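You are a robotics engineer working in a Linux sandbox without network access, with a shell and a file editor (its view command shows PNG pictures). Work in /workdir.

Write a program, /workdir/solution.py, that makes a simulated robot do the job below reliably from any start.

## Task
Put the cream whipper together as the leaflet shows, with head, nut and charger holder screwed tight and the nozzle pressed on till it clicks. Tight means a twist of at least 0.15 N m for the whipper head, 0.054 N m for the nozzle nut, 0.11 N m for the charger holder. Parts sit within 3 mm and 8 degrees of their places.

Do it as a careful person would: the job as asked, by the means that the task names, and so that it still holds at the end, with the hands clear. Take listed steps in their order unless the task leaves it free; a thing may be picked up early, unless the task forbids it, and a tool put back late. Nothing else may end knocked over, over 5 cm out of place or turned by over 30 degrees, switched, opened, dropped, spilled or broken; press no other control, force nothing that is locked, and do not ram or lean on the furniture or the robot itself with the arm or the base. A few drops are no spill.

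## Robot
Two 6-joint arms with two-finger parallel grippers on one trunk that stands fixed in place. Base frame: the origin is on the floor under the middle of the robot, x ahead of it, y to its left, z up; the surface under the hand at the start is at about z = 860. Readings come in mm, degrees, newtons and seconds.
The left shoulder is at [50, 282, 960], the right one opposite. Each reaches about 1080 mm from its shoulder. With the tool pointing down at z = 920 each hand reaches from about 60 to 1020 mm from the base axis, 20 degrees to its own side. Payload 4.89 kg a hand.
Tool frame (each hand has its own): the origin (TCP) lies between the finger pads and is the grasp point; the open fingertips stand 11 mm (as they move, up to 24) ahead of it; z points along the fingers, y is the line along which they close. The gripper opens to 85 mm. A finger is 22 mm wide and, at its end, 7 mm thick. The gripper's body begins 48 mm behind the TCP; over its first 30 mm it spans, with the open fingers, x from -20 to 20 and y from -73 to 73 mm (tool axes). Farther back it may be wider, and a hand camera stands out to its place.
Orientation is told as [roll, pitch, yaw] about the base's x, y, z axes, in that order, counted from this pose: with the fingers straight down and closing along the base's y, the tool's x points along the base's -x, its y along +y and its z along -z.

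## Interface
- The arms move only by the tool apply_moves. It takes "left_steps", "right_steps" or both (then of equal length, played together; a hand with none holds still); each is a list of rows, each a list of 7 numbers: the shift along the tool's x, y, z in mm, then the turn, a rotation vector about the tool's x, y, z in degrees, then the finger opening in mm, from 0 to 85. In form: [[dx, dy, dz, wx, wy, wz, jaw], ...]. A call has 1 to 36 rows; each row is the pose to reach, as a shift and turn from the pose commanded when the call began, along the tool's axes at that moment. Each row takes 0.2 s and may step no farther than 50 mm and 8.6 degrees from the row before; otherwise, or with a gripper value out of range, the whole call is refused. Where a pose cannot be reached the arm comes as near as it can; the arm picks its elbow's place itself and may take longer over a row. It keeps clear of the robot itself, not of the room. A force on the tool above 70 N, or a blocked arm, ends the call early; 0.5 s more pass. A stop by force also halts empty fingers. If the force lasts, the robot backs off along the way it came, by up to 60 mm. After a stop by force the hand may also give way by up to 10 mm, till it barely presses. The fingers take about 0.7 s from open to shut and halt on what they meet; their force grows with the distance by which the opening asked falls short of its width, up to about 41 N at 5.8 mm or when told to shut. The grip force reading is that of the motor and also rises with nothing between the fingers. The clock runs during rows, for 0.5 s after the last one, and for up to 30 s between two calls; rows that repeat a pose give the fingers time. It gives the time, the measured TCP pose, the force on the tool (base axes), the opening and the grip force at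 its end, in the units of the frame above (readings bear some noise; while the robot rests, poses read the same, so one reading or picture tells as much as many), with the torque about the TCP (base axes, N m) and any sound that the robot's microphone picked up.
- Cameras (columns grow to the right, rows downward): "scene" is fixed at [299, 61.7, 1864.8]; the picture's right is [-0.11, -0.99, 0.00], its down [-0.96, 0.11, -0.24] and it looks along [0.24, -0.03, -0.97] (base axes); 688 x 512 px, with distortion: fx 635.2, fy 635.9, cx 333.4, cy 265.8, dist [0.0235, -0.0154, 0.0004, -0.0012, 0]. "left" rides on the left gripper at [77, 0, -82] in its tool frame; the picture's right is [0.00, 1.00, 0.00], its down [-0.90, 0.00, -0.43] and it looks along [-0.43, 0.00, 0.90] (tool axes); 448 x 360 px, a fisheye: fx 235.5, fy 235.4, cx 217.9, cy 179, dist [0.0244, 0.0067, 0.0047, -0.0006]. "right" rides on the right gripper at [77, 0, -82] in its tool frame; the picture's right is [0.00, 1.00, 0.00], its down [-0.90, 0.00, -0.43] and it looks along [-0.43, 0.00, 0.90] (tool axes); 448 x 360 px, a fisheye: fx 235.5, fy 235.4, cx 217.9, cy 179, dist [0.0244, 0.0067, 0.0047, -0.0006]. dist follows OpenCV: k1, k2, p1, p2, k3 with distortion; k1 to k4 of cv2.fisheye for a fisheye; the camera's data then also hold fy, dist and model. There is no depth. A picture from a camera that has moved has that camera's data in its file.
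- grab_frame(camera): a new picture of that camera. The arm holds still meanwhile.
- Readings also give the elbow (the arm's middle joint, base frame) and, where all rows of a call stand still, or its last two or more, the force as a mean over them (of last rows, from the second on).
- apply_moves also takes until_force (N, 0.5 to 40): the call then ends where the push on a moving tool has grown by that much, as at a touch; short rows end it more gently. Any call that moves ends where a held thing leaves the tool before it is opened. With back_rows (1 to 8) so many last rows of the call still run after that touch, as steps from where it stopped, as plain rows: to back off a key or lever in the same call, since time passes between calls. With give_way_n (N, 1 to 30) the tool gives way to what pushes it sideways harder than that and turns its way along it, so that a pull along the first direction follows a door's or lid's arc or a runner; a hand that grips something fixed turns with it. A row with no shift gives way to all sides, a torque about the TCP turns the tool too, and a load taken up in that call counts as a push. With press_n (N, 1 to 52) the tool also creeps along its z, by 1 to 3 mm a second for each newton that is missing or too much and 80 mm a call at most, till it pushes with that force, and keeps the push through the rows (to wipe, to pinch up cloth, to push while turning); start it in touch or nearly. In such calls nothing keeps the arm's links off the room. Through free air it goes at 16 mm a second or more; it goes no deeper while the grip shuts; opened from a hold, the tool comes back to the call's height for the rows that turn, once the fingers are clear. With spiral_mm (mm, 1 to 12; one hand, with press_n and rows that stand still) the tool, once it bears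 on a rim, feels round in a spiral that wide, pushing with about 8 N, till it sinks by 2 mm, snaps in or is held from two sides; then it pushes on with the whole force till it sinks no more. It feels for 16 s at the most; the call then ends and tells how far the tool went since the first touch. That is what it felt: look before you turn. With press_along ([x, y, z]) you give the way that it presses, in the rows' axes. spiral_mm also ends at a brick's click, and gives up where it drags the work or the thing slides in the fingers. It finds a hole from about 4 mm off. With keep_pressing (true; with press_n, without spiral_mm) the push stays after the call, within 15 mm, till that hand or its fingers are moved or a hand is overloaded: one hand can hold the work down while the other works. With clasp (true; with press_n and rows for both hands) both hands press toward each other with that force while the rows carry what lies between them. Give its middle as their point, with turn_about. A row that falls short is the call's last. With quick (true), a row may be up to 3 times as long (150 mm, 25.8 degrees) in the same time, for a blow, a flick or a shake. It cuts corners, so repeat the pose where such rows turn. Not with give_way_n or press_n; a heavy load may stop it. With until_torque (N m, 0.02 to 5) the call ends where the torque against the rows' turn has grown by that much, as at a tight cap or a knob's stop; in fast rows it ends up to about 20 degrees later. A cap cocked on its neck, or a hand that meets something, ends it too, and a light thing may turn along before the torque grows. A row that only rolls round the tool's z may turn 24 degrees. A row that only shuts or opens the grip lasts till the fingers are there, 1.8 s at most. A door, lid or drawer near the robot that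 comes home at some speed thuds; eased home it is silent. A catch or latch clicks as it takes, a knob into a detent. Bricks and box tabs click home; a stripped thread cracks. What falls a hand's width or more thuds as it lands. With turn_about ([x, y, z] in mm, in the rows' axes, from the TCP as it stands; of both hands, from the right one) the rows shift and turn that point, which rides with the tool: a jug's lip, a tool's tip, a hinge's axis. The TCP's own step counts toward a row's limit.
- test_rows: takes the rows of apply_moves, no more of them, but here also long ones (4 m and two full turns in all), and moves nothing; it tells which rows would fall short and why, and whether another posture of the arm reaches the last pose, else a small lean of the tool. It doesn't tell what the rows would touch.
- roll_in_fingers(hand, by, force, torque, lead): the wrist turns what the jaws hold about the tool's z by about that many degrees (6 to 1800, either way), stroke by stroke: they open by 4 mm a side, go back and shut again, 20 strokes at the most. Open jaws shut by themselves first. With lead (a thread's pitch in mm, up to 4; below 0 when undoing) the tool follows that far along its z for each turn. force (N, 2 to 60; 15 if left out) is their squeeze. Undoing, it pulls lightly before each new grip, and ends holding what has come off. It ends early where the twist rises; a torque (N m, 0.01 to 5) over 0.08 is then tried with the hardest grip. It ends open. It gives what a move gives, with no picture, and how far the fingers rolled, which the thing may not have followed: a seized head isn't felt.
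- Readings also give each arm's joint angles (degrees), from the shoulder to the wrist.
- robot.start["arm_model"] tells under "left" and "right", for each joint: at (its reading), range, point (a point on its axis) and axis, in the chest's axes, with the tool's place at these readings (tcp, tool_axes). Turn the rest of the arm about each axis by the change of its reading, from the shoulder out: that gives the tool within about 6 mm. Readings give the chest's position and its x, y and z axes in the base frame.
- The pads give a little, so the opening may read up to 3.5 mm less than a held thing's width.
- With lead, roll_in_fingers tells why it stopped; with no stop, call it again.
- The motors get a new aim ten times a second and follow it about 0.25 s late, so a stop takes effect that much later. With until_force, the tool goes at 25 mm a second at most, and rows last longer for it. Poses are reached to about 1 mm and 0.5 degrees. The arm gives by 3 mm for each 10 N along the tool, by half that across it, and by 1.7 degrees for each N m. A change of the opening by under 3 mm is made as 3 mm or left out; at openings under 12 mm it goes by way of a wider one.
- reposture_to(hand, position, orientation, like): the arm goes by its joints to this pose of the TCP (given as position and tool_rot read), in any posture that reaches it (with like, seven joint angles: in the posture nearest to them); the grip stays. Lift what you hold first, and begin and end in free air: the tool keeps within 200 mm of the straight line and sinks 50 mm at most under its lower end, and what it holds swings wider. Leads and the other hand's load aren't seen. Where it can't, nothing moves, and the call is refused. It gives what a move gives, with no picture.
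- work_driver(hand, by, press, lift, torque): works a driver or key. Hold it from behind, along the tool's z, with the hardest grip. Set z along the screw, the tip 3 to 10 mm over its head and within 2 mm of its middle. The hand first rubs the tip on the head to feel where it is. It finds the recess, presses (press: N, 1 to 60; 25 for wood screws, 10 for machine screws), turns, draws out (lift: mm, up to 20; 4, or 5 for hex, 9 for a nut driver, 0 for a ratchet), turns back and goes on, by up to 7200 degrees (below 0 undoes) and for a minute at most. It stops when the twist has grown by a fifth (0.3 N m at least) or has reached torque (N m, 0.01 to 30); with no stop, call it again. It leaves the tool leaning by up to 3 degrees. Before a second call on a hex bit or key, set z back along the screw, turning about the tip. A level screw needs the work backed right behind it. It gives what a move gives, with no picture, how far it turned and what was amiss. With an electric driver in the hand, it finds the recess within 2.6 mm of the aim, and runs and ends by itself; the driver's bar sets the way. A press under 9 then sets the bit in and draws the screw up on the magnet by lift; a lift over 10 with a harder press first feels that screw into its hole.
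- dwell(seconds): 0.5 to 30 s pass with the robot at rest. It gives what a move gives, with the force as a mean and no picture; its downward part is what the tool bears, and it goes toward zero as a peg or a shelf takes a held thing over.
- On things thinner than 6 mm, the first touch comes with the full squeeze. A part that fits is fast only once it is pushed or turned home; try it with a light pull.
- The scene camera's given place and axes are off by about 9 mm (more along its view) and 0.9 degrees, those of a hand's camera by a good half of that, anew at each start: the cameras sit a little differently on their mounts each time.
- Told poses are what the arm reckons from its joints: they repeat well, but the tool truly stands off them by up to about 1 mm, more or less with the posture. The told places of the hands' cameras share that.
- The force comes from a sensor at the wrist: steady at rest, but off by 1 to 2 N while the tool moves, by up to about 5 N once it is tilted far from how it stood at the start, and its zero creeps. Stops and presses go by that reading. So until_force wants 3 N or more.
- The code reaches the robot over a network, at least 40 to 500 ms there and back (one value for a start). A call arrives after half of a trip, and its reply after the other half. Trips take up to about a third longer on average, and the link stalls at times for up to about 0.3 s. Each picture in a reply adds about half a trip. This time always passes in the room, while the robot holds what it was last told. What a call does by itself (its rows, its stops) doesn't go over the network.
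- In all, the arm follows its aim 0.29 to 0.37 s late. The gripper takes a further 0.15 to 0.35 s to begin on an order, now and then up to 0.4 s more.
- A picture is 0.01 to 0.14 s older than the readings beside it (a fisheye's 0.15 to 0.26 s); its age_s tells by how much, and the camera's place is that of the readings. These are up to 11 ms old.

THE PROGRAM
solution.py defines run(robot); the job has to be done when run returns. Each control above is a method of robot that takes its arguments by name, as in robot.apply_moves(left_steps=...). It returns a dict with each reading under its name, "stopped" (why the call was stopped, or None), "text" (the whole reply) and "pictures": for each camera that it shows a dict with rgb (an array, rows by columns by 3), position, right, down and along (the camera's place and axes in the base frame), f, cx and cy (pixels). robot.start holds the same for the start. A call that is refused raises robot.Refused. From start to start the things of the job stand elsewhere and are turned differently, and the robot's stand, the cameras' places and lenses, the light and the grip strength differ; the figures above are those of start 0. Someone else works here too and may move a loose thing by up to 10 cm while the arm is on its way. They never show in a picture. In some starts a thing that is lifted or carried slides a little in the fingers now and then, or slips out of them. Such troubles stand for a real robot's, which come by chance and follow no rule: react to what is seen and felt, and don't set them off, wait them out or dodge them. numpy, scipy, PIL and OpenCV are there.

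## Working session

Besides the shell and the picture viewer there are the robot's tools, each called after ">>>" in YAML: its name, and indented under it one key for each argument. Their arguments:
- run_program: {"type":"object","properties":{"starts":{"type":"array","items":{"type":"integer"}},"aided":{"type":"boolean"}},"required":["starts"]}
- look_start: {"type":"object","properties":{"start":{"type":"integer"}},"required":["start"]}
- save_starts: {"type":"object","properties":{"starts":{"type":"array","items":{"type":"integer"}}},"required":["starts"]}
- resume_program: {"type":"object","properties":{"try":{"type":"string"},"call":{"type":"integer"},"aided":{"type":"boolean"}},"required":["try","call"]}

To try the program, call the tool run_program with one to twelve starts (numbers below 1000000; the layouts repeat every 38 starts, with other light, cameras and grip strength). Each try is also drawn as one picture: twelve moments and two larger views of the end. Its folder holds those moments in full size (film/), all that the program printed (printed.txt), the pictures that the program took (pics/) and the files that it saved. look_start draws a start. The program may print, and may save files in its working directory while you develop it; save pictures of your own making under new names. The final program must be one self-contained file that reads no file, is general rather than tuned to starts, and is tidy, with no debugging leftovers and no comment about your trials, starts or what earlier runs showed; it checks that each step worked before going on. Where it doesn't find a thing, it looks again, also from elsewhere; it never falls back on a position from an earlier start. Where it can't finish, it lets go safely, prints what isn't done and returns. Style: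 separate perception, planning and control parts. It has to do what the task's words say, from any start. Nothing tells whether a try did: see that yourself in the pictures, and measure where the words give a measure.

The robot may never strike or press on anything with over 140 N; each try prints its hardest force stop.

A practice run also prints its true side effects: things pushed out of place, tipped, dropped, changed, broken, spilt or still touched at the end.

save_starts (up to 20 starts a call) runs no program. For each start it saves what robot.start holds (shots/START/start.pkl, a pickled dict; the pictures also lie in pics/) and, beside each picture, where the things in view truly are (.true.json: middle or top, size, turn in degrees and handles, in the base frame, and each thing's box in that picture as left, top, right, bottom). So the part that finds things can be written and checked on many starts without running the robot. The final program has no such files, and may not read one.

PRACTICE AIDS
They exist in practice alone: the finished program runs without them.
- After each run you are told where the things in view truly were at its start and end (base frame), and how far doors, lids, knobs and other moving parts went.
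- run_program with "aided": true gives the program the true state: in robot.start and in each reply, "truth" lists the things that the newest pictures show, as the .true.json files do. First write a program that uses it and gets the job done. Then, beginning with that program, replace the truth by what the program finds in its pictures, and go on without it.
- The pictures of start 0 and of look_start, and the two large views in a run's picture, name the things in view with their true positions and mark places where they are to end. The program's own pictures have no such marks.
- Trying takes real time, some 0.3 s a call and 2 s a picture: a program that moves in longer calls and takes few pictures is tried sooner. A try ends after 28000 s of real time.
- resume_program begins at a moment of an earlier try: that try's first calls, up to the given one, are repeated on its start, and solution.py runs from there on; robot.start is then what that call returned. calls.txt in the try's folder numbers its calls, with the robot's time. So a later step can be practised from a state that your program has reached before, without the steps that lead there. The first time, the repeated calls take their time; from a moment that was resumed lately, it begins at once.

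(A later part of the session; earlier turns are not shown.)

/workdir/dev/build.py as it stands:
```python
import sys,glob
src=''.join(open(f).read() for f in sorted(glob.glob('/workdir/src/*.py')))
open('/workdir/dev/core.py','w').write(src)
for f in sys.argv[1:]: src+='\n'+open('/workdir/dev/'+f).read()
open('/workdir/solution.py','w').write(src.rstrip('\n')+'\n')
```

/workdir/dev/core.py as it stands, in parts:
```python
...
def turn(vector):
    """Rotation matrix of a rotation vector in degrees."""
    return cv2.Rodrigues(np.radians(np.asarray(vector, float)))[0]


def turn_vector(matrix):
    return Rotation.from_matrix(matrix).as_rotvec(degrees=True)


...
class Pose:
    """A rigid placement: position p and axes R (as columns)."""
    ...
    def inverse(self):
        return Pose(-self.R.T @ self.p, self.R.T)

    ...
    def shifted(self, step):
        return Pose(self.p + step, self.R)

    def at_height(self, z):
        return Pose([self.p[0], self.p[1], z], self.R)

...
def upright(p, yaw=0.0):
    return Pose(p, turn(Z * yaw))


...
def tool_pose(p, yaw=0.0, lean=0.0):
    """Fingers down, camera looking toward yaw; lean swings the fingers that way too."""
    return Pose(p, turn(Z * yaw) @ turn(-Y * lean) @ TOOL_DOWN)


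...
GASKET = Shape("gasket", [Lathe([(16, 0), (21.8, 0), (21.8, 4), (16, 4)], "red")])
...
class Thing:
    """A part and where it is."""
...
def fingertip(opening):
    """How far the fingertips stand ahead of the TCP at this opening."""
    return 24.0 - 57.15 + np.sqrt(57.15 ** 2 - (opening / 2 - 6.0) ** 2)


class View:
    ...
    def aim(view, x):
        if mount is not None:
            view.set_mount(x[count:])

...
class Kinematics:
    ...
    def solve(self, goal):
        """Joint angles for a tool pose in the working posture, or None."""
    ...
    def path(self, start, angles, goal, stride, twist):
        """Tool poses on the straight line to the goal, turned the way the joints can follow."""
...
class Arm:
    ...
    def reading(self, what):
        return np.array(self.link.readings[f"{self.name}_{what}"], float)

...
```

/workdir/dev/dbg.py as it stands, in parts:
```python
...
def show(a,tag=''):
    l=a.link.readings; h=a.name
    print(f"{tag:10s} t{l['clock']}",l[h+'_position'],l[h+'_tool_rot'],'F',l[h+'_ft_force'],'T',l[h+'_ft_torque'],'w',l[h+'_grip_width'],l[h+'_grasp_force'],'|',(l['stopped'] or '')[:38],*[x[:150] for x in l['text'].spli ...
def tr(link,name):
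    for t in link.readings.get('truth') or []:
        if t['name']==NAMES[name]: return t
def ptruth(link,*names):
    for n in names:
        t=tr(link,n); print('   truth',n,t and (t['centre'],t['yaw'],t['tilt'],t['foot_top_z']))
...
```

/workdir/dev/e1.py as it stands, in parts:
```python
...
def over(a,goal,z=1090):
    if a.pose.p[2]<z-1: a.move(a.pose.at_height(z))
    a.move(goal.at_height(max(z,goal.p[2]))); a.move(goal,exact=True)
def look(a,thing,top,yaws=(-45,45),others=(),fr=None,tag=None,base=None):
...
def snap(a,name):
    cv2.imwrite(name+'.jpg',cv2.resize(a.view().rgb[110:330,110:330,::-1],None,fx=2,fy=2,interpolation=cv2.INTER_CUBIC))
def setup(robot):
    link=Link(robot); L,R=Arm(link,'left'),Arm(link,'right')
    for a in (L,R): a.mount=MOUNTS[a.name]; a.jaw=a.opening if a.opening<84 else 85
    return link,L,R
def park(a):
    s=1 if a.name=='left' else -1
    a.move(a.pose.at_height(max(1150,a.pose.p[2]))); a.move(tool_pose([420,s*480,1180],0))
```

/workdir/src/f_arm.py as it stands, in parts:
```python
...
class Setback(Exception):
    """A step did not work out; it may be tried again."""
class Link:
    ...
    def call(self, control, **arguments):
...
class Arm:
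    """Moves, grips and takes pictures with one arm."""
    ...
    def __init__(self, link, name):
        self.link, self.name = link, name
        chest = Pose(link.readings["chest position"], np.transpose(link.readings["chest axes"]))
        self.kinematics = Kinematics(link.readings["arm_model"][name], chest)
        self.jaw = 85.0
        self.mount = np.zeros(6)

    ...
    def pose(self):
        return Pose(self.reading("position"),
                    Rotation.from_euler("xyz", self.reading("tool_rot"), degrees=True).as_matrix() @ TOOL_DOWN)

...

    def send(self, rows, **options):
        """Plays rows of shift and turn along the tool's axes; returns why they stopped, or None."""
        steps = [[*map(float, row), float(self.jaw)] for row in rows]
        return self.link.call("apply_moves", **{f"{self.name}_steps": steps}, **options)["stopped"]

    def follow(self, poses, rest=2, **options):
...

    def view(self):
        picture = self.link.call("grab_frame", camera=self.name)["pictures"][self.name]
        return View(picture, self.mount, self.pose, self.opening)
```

```bash
cd /workdir; for r in runs/009_start*; do ls -l --time-style=full-iso $r | awk '{print $7,$9}' | sort | cut -c1-8,19- | tr '\n' ' '; echo; done; head -22 runs/009_start1/printed.txt | cut -c1-130
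```

```text
  00:00:00 calls.txt 00:00:00 film.png 13:10:43 solution.py 13:10:43 pics 13:11:52 printed.txt 13:12:01 film 
  00:00:00 calls.txt 00:00:00 film.png 13:10:42 solution.py 13:10:42 pics 13:11:51 printed.txt 13:12:00 film 
big      dq [-0.39 -0.33 -1.25  0.06  0.06 -1.48] err [-0.4 -0.1  0.1] eq [ 0.132 -0.037  0.031  0.037  0.221  0.212]
dwell    dq [0. 0. 0. 0. 0. 0.] err [-0.4 -0.1  0.1] eq [ 0.132 -0.037  0.031  0.037  0.221  0.212]
corr     dq [-0.13  0.04 -0.03 -0.04 -0.22 -0.21] err [-0. -0. -0.] eq [-0.057 -0.024  0.025  0.003 -0.097  0.205]
     miss [ 0.4  0.  -0.1] [-0.3   0.11  0.18]
corr     dq [ 0.19 -0.01  0.01  0.04  0.32  0.01] err [-0.2 -0.3 -0.1] eq [ 0.034 -0.065  0.09   0.072  0.108 -0.124]
     miss [-0.2 -0.3 -0.1] [ 0.19 -0.09 -0.42]
big      dq [ 3.79  4.   -1.13  3.49  4.28  3.52] err [-0.2  0.6  0. ] eq [ 0.136 -0.071  0.113  0.206  0.112  0.171]
dwell    dq [0. 0. 0. 0. 0. 0.] err [-0.2  0.5  0.1] eq [ 0.124 -0.074  0.101  0.191  0.111  0.158]
corr     dq [-0.12  0.07 -0.1  -0.19 -0.11 -0.16] err [0.4 0.1 0.1] eq [ 0.086  0.177 -0.222 -0.211  0.173  0.162]
     miss [ 0.6 -0.4 -0.1] [0.15 0.3  0.02]
corr     dq [ 0.04 -0.25  0.32  0.4  -0.06 -0.  ] err [-0.2 -0.   0.3] eq [ 0.149  0.021 -0.043 -0.018  0.282  0.259]
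     miss [-0.5 -0.1  0.1] [ 0.05 -0.2   0.05]
big      dq [ 2.95 -6.47  9.76  3.75  2.79  3.79] err [-0.4  0.2 -0. ] eq [ 0.09   0.05  -0.062 -0.12   0.076 -0.08 ]
corr     dq [-0.09 -0.05  0.06  0.12 -0.08  0.08] err [-0.6  0.5 -0.2] eq [ 0.156  0.159 -0.186 -0.335  0.117 -0.183]
     miss [-0.3  0.2 -0.1] [ 0.1   0.17 -0.19]
corr     dq [-0.07 -0.11  0.12  0.22 -0.04  0.1 ] err [-0.  -0.1 -0.3] eq [0.08  0.017 0.036 0.028 0.162 0.157]
     miss [ 0.6 -0.6 -0.1] [-0.05 -0.27  0.45]
big      dq [ 0.44  0.04  1.22  4.6  -3.18 -0.35] err [-0.3 -0.   0.4] eq [ 0.084  0.026 -0.092 -0.128  0.134  0.058]
corr     dq [-0.08 -0.03  0.09  0.13 -0.13 -0.06] err [-0.5 -0.2  0.5] eq [ 0.144  0.055 -0.142 -0.208  0.265  0.092]
     miss [-0.1 -0.1  0.1] [ 0.14  0.01 -0.03]
corr     dq [-0.06 -0.03  0.05  0.08 -0.13 -0.03] err [ 0.3  0.3 -0.6] eq [-0.058  0.132 -0.092 -0.152 -0.159 -0.039]
     miss [ 0.8  0.6 -1. ] [-0.35  0.21  0.07]
```

```bash
cd /workdir
python3 - <<'E'
s=open('src/f_arm.py').read()
a=s.index('    def send('); b=s.index('    def view(')
s=s[:a]+'''    def follow(self, poses, rest=1, **options):
        """Plays tool poses as rows; returns why they were stopped, or None."""
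        count = self.MAX_ROWS - rest
        for first in range(0, len(poses), count):
            batch, base = poses[first:first + count], self.aim.inverse()
            rows = [[*map(float, step.p), *map(float, turn_vector(step.R)), self.jaw]
                    for step in (base @ pose for pose in batch + batch[-1:] * rest)]
            stopped = self.link.call("apply_moves", **{f"{self.name}_steps": rows}, **options)["stopped"]
            self.aim = self.pose if stopped or "press_n" in options else batch[-1]
            if stopped:
                return stopped
        return None

    def move(self, *goals, stride=45.0, twist=8.0):
        """Goes through free air, straight from goal to goal."""
        poses, start, angles = [], self.aim, self.angles
        for goal in goals:
            leg = self.kinematics.path(start, angles, goal, stride, twist)
            if leg is None:
                raise Setback(f"the {self.name} arm can't reach there")
            poses, start, angles = poses + leg, goal, self.kinematics.solve(goal)
        stopped = self.follow(poses)
        for _ in range(3):
            miss = goals[-1].inverse() @ self.pose
            off, askew = np.linalg.norm(miss.p), np.linalg.norm(turn_vector(miss.R))
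            if stopped or off > 10 or askew > 5:
                raise Setback(f"the {self.name} arm was held up: {stopped}")
            if off < 1.3 and askew < 0.8:
                self.aim = self.aim @ Pose(0.3 * miss.p, turn(0.3 * turn_vector(miss.R)))
                break
            self.aim = self.pose
            stopped = self.follow([goals[-1]])

    def set_jaw(self, opening):
        self.jaw = float(np.clip(opening, 0, 85))
        self.follow([self.aim], rest=0)
        return self.opening

    def feel(self, start, step, force=3.0, pace=1.2):
        """Creeps from a pose by a step in the base frame; True if it ended at a touch."""
        count = max(1, int(np.ceil(np.linalg.norm(step) / pace)))
        return bool(self.follow([start.shifted(step * k / count) for k in range(1, count + 1)], until_force=force))

'''+s[b:]
s=s.replace("        self.jaw = 85.0\n","        self.jaw, self.aim = 85.0, self.pose\n")
open('src/f_arm.py','w').write(s)
s=open('dev/e1.py').read()
s=s.replace('''    if a.pose.p[2]<z-1: a.move(a.pose.at_height(z))
    a.move(goal.at_height(max(z,goal.p[2]))); a.move(goal,exact=True)''','''    a.move(*([a.aim.at_height(z)] if a.pose.p[2]<z-1 else []),goal.at_height(max(z,goal.p[2])),goal)''')
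s=s.replace("a.move(a.pose.at_height(max(1150,a.pose.p[2]))); a.move(tool_pose([420,s*480,1180],0))","a.move(a.aim.at_height(max(1150,a.pose.p[2])),tool_pose([420,s*480,1180],0))")
open('dev/e1.py','w').write(s)
E
cat > dev/x.py <<'E'
def run(robot):
    link,L,R=setup(robot); L.jaw=56.
    k=upright([586.02,216.2,890]); t=upright([647.63,-41.16,964.87])
    g=tool_pose(k.p+Z*(-3.5+fingertip(41)),0); L.move(g); show(L,'at')
    L.set_jaw(40.5); show(L,'grip')
    hold=k.inverse()@g; top=upright(t.p+Z*58)@hold
    over(L,top,1070); show(L,'above'); snap(L,'gasket_above')
    L.feel(top,-Z*14); show(L,'seat'); L.set_jaw(56); L.move(top.shifted(Z*20)); snap(L,'gasket_on'); ptruth(link,'gasket','tube','bottle')
    L.jaw=85.
    h=upright([642.69,121.72,871.78],113)
    g=tool_pose(h.p+Z*(8+fingertip(58)),h.yaw-90); over(L,g); L.set_jaw(0); show(L,'grip'); print(L.angles)
    top=tool_pose(t.p+Z*(56+8+fingertip(58)),h.yaw-90+100)
    over(L,top,1070); show(L,'above'); print(L.angles)
    L.feel(top,-Z*30); show(L,'seat'); snap(L,'head_on'); ptruth(link,'head','gasket','tube','bottle')
    L.follow([L.aim]*8,press_n=15); show(L,'press'); L.view(); ptruth(link,'head','bottle')
    for i in range(6):
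        b=L.aim; L.follow([b@Pose(R=turn(Z*7.5*k)) for k in range(1,7)],press_n=15); show(L,'turn'); L.view(); ptruth(link,'head','bottle')
E
python3 dev/build.py dbg.py e1.py x.py
```

```text
(no output)
```

>>> resume_program:
  try: "runs/006_start0"
  call: 114
  aided: true

```text
start 0: the program ran to its end; ended at 232 s after 28 calls; force stops 0; side effects: cw head is still touched; picture: runs/010_start0/film.png
truly, at the start (base frame, mm): whipper bottle middle [648.0, -42.0, 939.0], turned -42.0 degrees; measuring tube middle [496.0, -57.0, 898.0], turned -6.0 degrees; head gasket middle [586.0, 216.0, 892.0], turned -101.0 degrees; gas charger middle [545.0, -138.0, 904.0], turned -82.0 degrees; whipper head middle [635.0, 119.0, 894.0], turned 113.0 degrees; nozzle nut middle [454.0, -238.0, 881.0], turned 27.0 degrees; piping nozzle middle [469.0, -198.0, 880.0], turned 129.0 degrees; charger holder middle [636.0, -244.0, 886.0], turned -3.0 degrees; walnut middle [716.0, -358.0, 879.0], turned 132.0 degrees; walnut middle [712.0, -397.0, 880.0], turned 86.0 degrees; dairy board middle [594.0, -9.0, 875.0], turned -101.0 degrees; walnut middle [707.0, -436.0, 880.0], turned 101.0 degrees; walnut middle [767.0, -363.0, 880.0], turned 111.0 degrees
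truly, at the end (base frame, mm): whipper bottle middle [648.0, -42.0, 940.0], turned -43.0 degrees; head gasket middle [603.0, 174.0, 874.0], turned -70.0 degrees; gas charger middle [545.0, -138.0, 904.0], turned -82.0 degrees; whipper head middle [655.0, -37.0, 1024.0], turned -57.0 degrees; nozzle nut middle [452.0, -235.0, 881.0], turned 118.0 degrees; piping nozzle middle [468.0, -199.0, 880.0], turned -138.0 degrees; charger holder middle [641.0, -244.0, 886.0], turned 1.0 degrees; dairy board middle [594.0, -9.0, 875.0], turned -101.0 degrees; leaflet middle [834.0, -70.0, 993.0], turned -101.0 degrees; juice glass middle [835.0, 205.0, 903.0], turned 79.0 degrees; walnut middle [716.0, -358.0, 879.0], turned 132.0 degrees; walnut middle [767.0, -363.0, 880.0], turned 111.0 degrees; walnut middle [712.0, -397.0, 880.0], turned 86.0 degrees; walnut middle [802.0, -369.0, 879.0], turned 104.0 degrees; orange half middle [949.0, 188.0, 892.0], turned 79.0 degrees; walnut middle [747.0, -404.0, 879.0], turned 122.0 degrees
, 1007.0])
grip       t206.4 [643.2, 121.6, 899.4] [-0.3, -0.1, 22.9] F [-0.3, -0.6, 0.2] T [0.05, -0.03, 0.0] w 58.0 40.0 | 
[ 15.2  28.   91.7 119.9  89.8  38.1]
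above      t211.1 [647.5, -41.1, 1047.5] [0.1, -0.1, 123.0] F [-0.5, -0.5, -1.0] T [0.08, -0.07, -0.02] w 58.0 40.7 | 
[ 27.8  35.   57.7  92.5  90.  150.8]
seat       t215.0 [647.4, -41.7, 1031.9] [0.0, -0.1, 123.2] F [-0.5, -1.0, 0.4] T [0.11, -0.04, -0.01] w 58.0 40.3 | stopped in row 16 (left hand): the for
   truth head ([652.0, -49.0, 1027.0], -147.0, 0, [1004.0, 1049.0])
   truth gasket ([603.0, 174.0, 874.0], -70.0, 0, [872.0, 876.0])
   truth tube ([647.0, -41.0, 991.0], -6.0, 0, [965.0, 1017.0])
   truth bottle ([647.0, -42.0, 940.0], -42.0, 0, [872.0, 1007.0])
press      t217.7 [647.0, -41.8, 1031.8] [-0.2, 0.1, 123.2] F [-1.5, -2.7, 13.2] T [0.14, -0.01, 0.0] w 58.0 40.8 | 
   truth head ([652.0, -49.0, 1027.0], -147.0, 0, [1004.0, 1049.0])
   truth bottle ([647.0, -42.0, 940.0], -42.0, 0, [872.0, 1007.0])
turn       t220.1 [647.2, -41.8, 1031.4] [-0.3, 0.2, 78.3] F [-1.1, -2.8, 13.1] T [0.17, 0.08, 0.01] w 58.0 40.6 | 
   truth head ([646.0, -50.0, 1026.0], 168.0, 0, [1004.0, 1048.0])
   truth bottle ([647.0, -42.0, 939.0], -42.0, 0, [872.0, 1007.0])
turn       t222.4 [647.7, -41.9, 1030.9] [-0.3, -0.2, 32.9] F [-0.4, -2.6, 12.2] T [0.1, -0.1, 0.02] w 58.0 40.4 | 
   truth head ([641.0, -46.0, 1026.0], 123.0, 0, [1004.0, 1048.0])
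   truth bottle ([647.0, -42.0, 939.0], -42.0, 0, [872.0, 1007.0])
turn       t224.8 [647.7, -42.2, 1030.4] [-0.2, -0.4, -11.8] F [-0.9, -2.2, 14.7] T [-0.12, 0.13, 0.01] w 58.0 40.9 | 
   truth head ([639.0, -40.0, 1025.0], 78.0, 0, [1003.0, 1047.0])
   truth bottle ([647.0, -42.0, 939.0], -43.0, 0, [872.0, 1007.0])
turn       t227.1 [647.3, -42.4, 1030.1] [-0.1, -0.4, -56.8] F [-0.2, -2.5, 13.6] T [-0.13, 0.23, 0.01] w 58.0 40.6 | 
   truth head ([643.0, -35.0, 1025.0], 33.0, 0, [1003.0, 1047.0])
   truth bottle ([647.0, -42.0, 939.0], -43.0, 0, [872.0, 1007.0])
turn       t229.5 [647.1, -42.4, 1029.7] [-0.1, -0.1, -102.0] F [-0.8, -2.5, 12.6] T [0.0, 0.2, 0.0] w 58.0 41.0 | 
   truth head ([649.0, -34.0, 1025.0], -12.0, 0, [1002.0, 1047.0])
   truth bottle ([647.0, -42.0, 939.0], -43.0, 0, [872.0, 1007.0])
turn       t231.8 [647.1, -42.0, 1029.3] [-0.1, 0.0, -147.0] F [-2.7, -1.6, 14.8] T [0.16, 0.18, 0.01] w 58.0 41.0 | 
   truth head ([655.0, -37.0, 1024.0], -57.0, 0, [1002.0, 1046.0])
   truth bottle ([648.0, -42.0, 940.0], -43.0, 0, [872.0, 1007.0])
```

```bash
cd /workdir
R=runs/010_start0; head -5 $R/printed.txt | cut -c1-170; sed -n 114,122p $R/calls.txt
```

```text
at         t189.0 [586.0, 216.5, 907.6] [-0.1, 0.1, 0.1] F [-0.7, -0.4, 0.0] T [0.06, -0.1, -0.01] w 56.4 0.0 | 
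grip       t190.8 [585.9, 216.5, 907.6] [-0.1, -0.4, -0.4] F [-0.1, -1.0, 0.4] T [0.11, 0.01, -0.01] w 40.5 0.9 | 
above      t195.2 [647.5, -41.5, 1042.0] [0.2, 0.1, 0.1] F [-0.4, -0.4, -0.2] T [0.04, -0.06, -0.01] w 40.5 0.1 | 
seat       t198.5 [647.7, -40.5, 1030.7] [0.1, 0.2, 0.1] F [-0.6, -0.7, 0.8] T [0.08, -0.04, -0.01] w 40.5 0.1 | stopped in row 13 (left hand): the for
   truth gasket ([603.0, 174.0, 874.0], -70.0, 0, [872.0, 876.0])
114 187.9 s apply_moves
115 189.0 s apply_moves
116 190.8 s apply_moves
117 194.0 s apply_moves
118 195.2 s apply_moves
119 195.3 s grab_frame
120 198.5 s apply_moves
121 199.8 s apply_moves
122 201.0 s apply_moves
```

```bash
cd /workdir && cat > dev/x.py <<'E'
def run(robot):
    link,L,R=setup(robot); L.jaw=56.
    k=upright([586.02,216.2,890])
    def st(tag):
        L.view(); t=tr(link,'gasket'); print(tag,'w',L.opening,L.reading('grasp_force'),'ring above tip',round(t['centre'][2]-(L.pose.p[2]-fingertip(L.opening)),1),t['centre'],t['size'],t['tilt'])
    for w,dz,n in ((41,-6,12),(41,-6,1),(39,-6,12)):
        g=tool_pose(k.p+Z*(dz+fingertip(w)),0); L.move(g)
        L.set_jaw(w); st('grip')
        print(L.follow([g.shifted(Z*20*i/n) for i in range(1,n+1)])); st('up')
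        link.call('dwell',seconds=2); st('wait')
        print(L.follow([g.shifted(Z*10),g])); L.set_jaw(56)
    L.move(g.shifted(Z*20)); L.set_jaw(20); kk=look(L,Thing(GASKET,k),894,yaws=(0,),base=0).pose
    g=tool_pose(kk.p+Y*17+Z*(.7+24),0); L.move(g.shifted(Z*10),g); show(L,'at'); L.set_jaw(0); show(L,'pinch'); snap(L,'p0'); st('pinch')
    print(L.follow([g.shifted(Z*10),g.shifted(Z*20)])); st('up'); snap(L,'p1'); link.call('dwell',seconds=2); st('wait')
    print(L.follow([g.shifted(Z*10),g.shifted(Z*7)])); L.set_jaw(16); st('open'); snap(L,'p2')
E
python3 dev/build.py dbg.py e1.py x.py
```

```text
(no output)
```

>>> resume_program:
  try: "runs/006_start0"
  call: 114
  aided: true

```text
start 0: the program ran to its end; ended at 240 s after 44 calls; force stops 0; side effects: none; picture: runs/011_start0/film.png
truly, at the start (base frame, mm): whipper bottle middle [648.0, -42.0, 939.0], turned -42.0 degrees; measuring tube middle [496.0, -57.0, 898.0], turned -6.0 degrees; head gasket middle [586.0, 216.0, 892.0], turned -101.0 degrees; gas charger middle [545.0, -138.0, 904.0], turned -82.0 degrees; whipper head middle [635.0, 119.0, 894.0], turned 113.0 degrees; nozzle nut middle [454.0, -238.0, 881.0], turned 27.0 degrees; piping nozzle middle [469.0, -198.0, 880.0], turned 129.0 degrees; charger holder middle [636.0, -244.0, 886.0], turned -3.0 degrees; walnut middle [716.0, -358.0, 879.0], turned 132.0 degrees; walnut middle [712.0, -397.0, 880.0], turned 86.0 degrees; dairy board middle [594.0, -9.0, 875.0], turned -101.0 degrees; walnut middle [707.0, -436.0, 880.0], turned 101.0 degrees; walnut middle [767.0, -363.0, 880.0], turned 111.0 degrees
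truly, at the end (base frame, mm): whipper bottle middle [648.0, -42.0, 939.0], turned -42.0 degrees; measuring tube middle [648.0, -41.0, 991.0], turned -6.0 degrees; head gasket middle [587.0, 218.0, 892.0], turned -105.0 degrees; gas charger middle [545.0, -138.0, 904.0], turned -82.0 degrees; whipper head middle [635.0, 119.0, 894.0], turned 113.0 degrees; nozzle nut middle [452.0, -235.0, 881.0], turned 118.0 degrees; piping nozzle middle [468.0, -199.0, 880.0], turned -138.0 degrees; charger holder middle [641.0, -244.0, 886.0], turned 1.0 degrees; dairy board middle [594.0, -9.0, 875.0], turned -101.0 degrees; juice glass middle [835.0, 205.0, 903.0], turned 79.0 degrees; juice glass middle [854.0, 303.0, 903.0], turned 79.0 degrees; raclette cheese slice middle [635.0, 581.0, 868.0]; cheese plate middle [673.0, 573.0, 864.0], turned 79.0 degrees; raclette cheese slice middle [710.0, 566.0, 868.0]; orange half middle [949.0, 188.0, 892.0], turned 79.0 degrees; raclette pan middle [810.0, 517.0, 871.0], turned -11.0 degrees
grip w 41.6 1.0 ring above tip 8.5 [587.0, 217.0, 892.0] [44.0, 44.0, 4.0] 0
None
up w 41.6 0.2 ring above tip 8.7 [587.0, 216.0, 912.0] [44.0, 44.0, 4.0] 0
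wait w 41.6 0.7 ring above tip 8.7 [587.0, 216.0, 912.0] [44.0, 44.0, 4.0] 0
None
grip w 41.6 0.5 ring above tip 8.4 [587.0, 216.0, 892.0] [44.0, 44.0, 4.0] 0
None
up w 41.6 0.6 ring above tip 6.7 [587.0, 216.0, 910.0] [44.0, 44.0, 4.0] 0
wait w 41.6 0.9 ring above tip 6.5 [587.0, 216.0, 910.0] [44.0, 44.0, 4.0] 0
None
grip w 38.9 0.4 ring above tip 8.0 [587.0, 216.0, 892.0] [44.0, 44.0, 4.0] 0
None
up w 38.9 0.1 ring above tip -12.0 [586.0, 216.0, 892.0] [44.0, 44.0, 4.0] 0
wait w 38.9 0.0 ring above tip -12.0 [586.0, 216.0, 892.0] [44.0, 44.0, 4.0] 0
None
look gasket [586.46 216.51 889.87] 0.0 [0.93]
at         t230.1 [586.1, 233.4, 915.1] [0.1, -0.2, 0.0] F [-0.1, -0.8, -0.1] T [0.12, 0.01, -0.02] w 19.6 0.1 | 
pinch      t231.4 [586.2, 233.3, 915.0] [0.1, 0.3, 0.0] F [-0.6, -1.0, 0.6] T [0.14, -0.06, -0.03] w 9.2 40.9 | 
pinch w 9.2 40.9 ring above tip 1.0 [586.0, 217.0, 892.0] [44.0, 44.0, 4.0] 0
None
up w 9.2 40.4 ring above tip 1.6 [587.0, 217.0, 912.0] [44.0, 44.0, 4.0] 0
wait w 9.2 40.7 ring above tip 1.7 [587.0, 217.0, 912.0] [44.0, 44.0, 4.0] 0
None
open w 16.3 0.1 ring above tip -5.7 [587.0, 218.0, 892.0] [44.0, 44.0, 4.0] 0
```

```bash
cd /workdir && ls -la . src dev runs && wc -l src/*.py dev/*.py
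```

```text
.:
total 64
drwxr-xr-x  8 agent agent  4096 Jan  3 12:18 .
drwxr-xr-x 22 root  root   4096 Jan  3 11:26 ..
drwxr-xr-x  3 agent agent  4096 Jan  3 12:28 dev
drwxr-xr-x  2 agent agent  4096 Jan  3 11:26 pics
drwxr-xr-x 13 agent agent  4096 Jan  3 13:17 runs
drwxr-xr-x 22 agent agent  4096 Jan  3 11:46 shots
-rw-r--r--  1 agent agent 28237 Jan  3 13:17 solution.py
drwxr-xr-x  2 agent agent  4096 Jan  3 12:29 src
drwxr-xr-x  3 agent agent  4096 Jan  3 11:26 start0

dev:
total 2488
drwxr-xr-x 3 agent agent   4096 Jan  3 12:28 .
drwxr-xr-x 8 agent agent   4096 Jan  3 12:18 ..
drwxr-xr-x 2 agent agent   4096 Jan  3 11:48 __pycache__
-rw-r--r-- 1 agent agent 251817 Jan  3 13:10 a.jpg
-rw-r--r-- 1 agent agent 552923 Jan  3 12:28 a.png
-rw-r--r-- 1 agent agent  45331 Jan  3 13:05 b.jpg
-rw-r--r-- 1 agent agent   1744 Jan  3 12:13 ba.py
-rw-r--r-- 1 agent agent    262 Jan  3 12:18 build.py
-rw-r--r-- 1 agent agent 146624 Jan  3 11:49 c.jpg
-rw-r--r-- 1 agent agent  24259 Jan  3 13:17 core.py
-rw-r--r-- 1 agent agent   1658 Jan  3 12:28 dbg.py
-rw-r--r-- 1 agent agent   1233 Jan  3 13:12 e1.py
-rw-r--r-- 1 agent agent   3332 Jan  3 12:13 edge.py
-rw-r--r-- 1 agent agent   3179 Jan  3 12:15 fit2.py
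-rw-r--r-- 1 agent agent   4459 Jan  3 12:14 fitdims.py
-rw-r--r-- 1 agent agent   2780 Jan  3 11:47 lib.py
-rw-r--r-- 1 agent agent 748194 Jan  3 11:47 m0.jpg
-rw-r--r-- 1 agent agent 704199 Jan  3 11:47 m1.jpg
-rw-r--r-- 1 agent agent    833 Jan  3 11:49 mont.py
-rw-r--r-- 1 agent agent    969 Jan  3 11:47 survey.py
-rw-r--r-- 1 agent agent   1972 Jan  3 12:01 vis.py
-rw-r--r-- 1 agent agent   1084 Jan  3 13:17 x.py

runs:
total 52
drwxr-xr-x 13 agent agent 4096 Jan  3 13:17 .
drwxr-xr-x  8 agent agent 4096 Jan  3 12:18 ..
drwxr-xr-x  3 agent agent 4096 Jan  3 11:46 002_start1
drwxr-xr-x  4 agent agent 4096 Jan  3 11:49 003_start0
drwxr-xr-x  4 agent agent 4096 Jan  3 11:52 004_start0
drwxr-xr-x  4 agent agent 4096 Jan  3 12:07 005_start0
drwxr-xr-x  4 agent agent 4096 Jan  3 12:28 006_start0
drwxr-xr-x  4 agent agent 4096 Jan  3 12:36 007_start0
drwxr-xr-x  4 agent agent 4096 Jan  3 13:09 008_start0
drwxr-xr-x  4 agent agent 4096 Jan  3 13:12 009_start0
drwxr-xr-x  4 agent agent 4096 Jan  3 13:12 009_start1
drwxr-xr-x  4 agent agent 4096 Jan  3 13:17 010_start0
drwxr-xr-x  4 agent agent 4096 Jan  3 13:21 011_start0

src:
total 40
drwxr-xr-x 2 agent agent 4096 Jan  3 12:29 .
drwxr-xr-x 8 agent agent 4096 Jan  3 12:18 ..
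-rw-r--r-- 1 agent agent 9058 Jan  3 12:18 a_shapes.py
-rw-r--r-- 1 agent agent 7761 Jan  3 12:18 b_view.py
-rw-r--r-- 1 agent agent 3330 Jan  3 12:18 d_kin.py
-rw-r--r-- 1 agent agent 4110 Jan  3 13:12 f_arm.py
  232 src/a_shapes.py
  153 src/b_view.py
   60 src/d_kin.py
  102 src/f_arm.py
   31 dev/ba.py
    5 dev/build.py
  547 dev/core.py
   22 dev/dbg.py
   21 dev/e1.py
   48 dev/edge.py
   40 dev/fit2.py
   60 dev/fitdims.py
   48 dev/lib.py
   14 dev/mont.py
   16 dev/survey.py
   34 dev/vis.py
   15 dev/x.py
 1448 total
```

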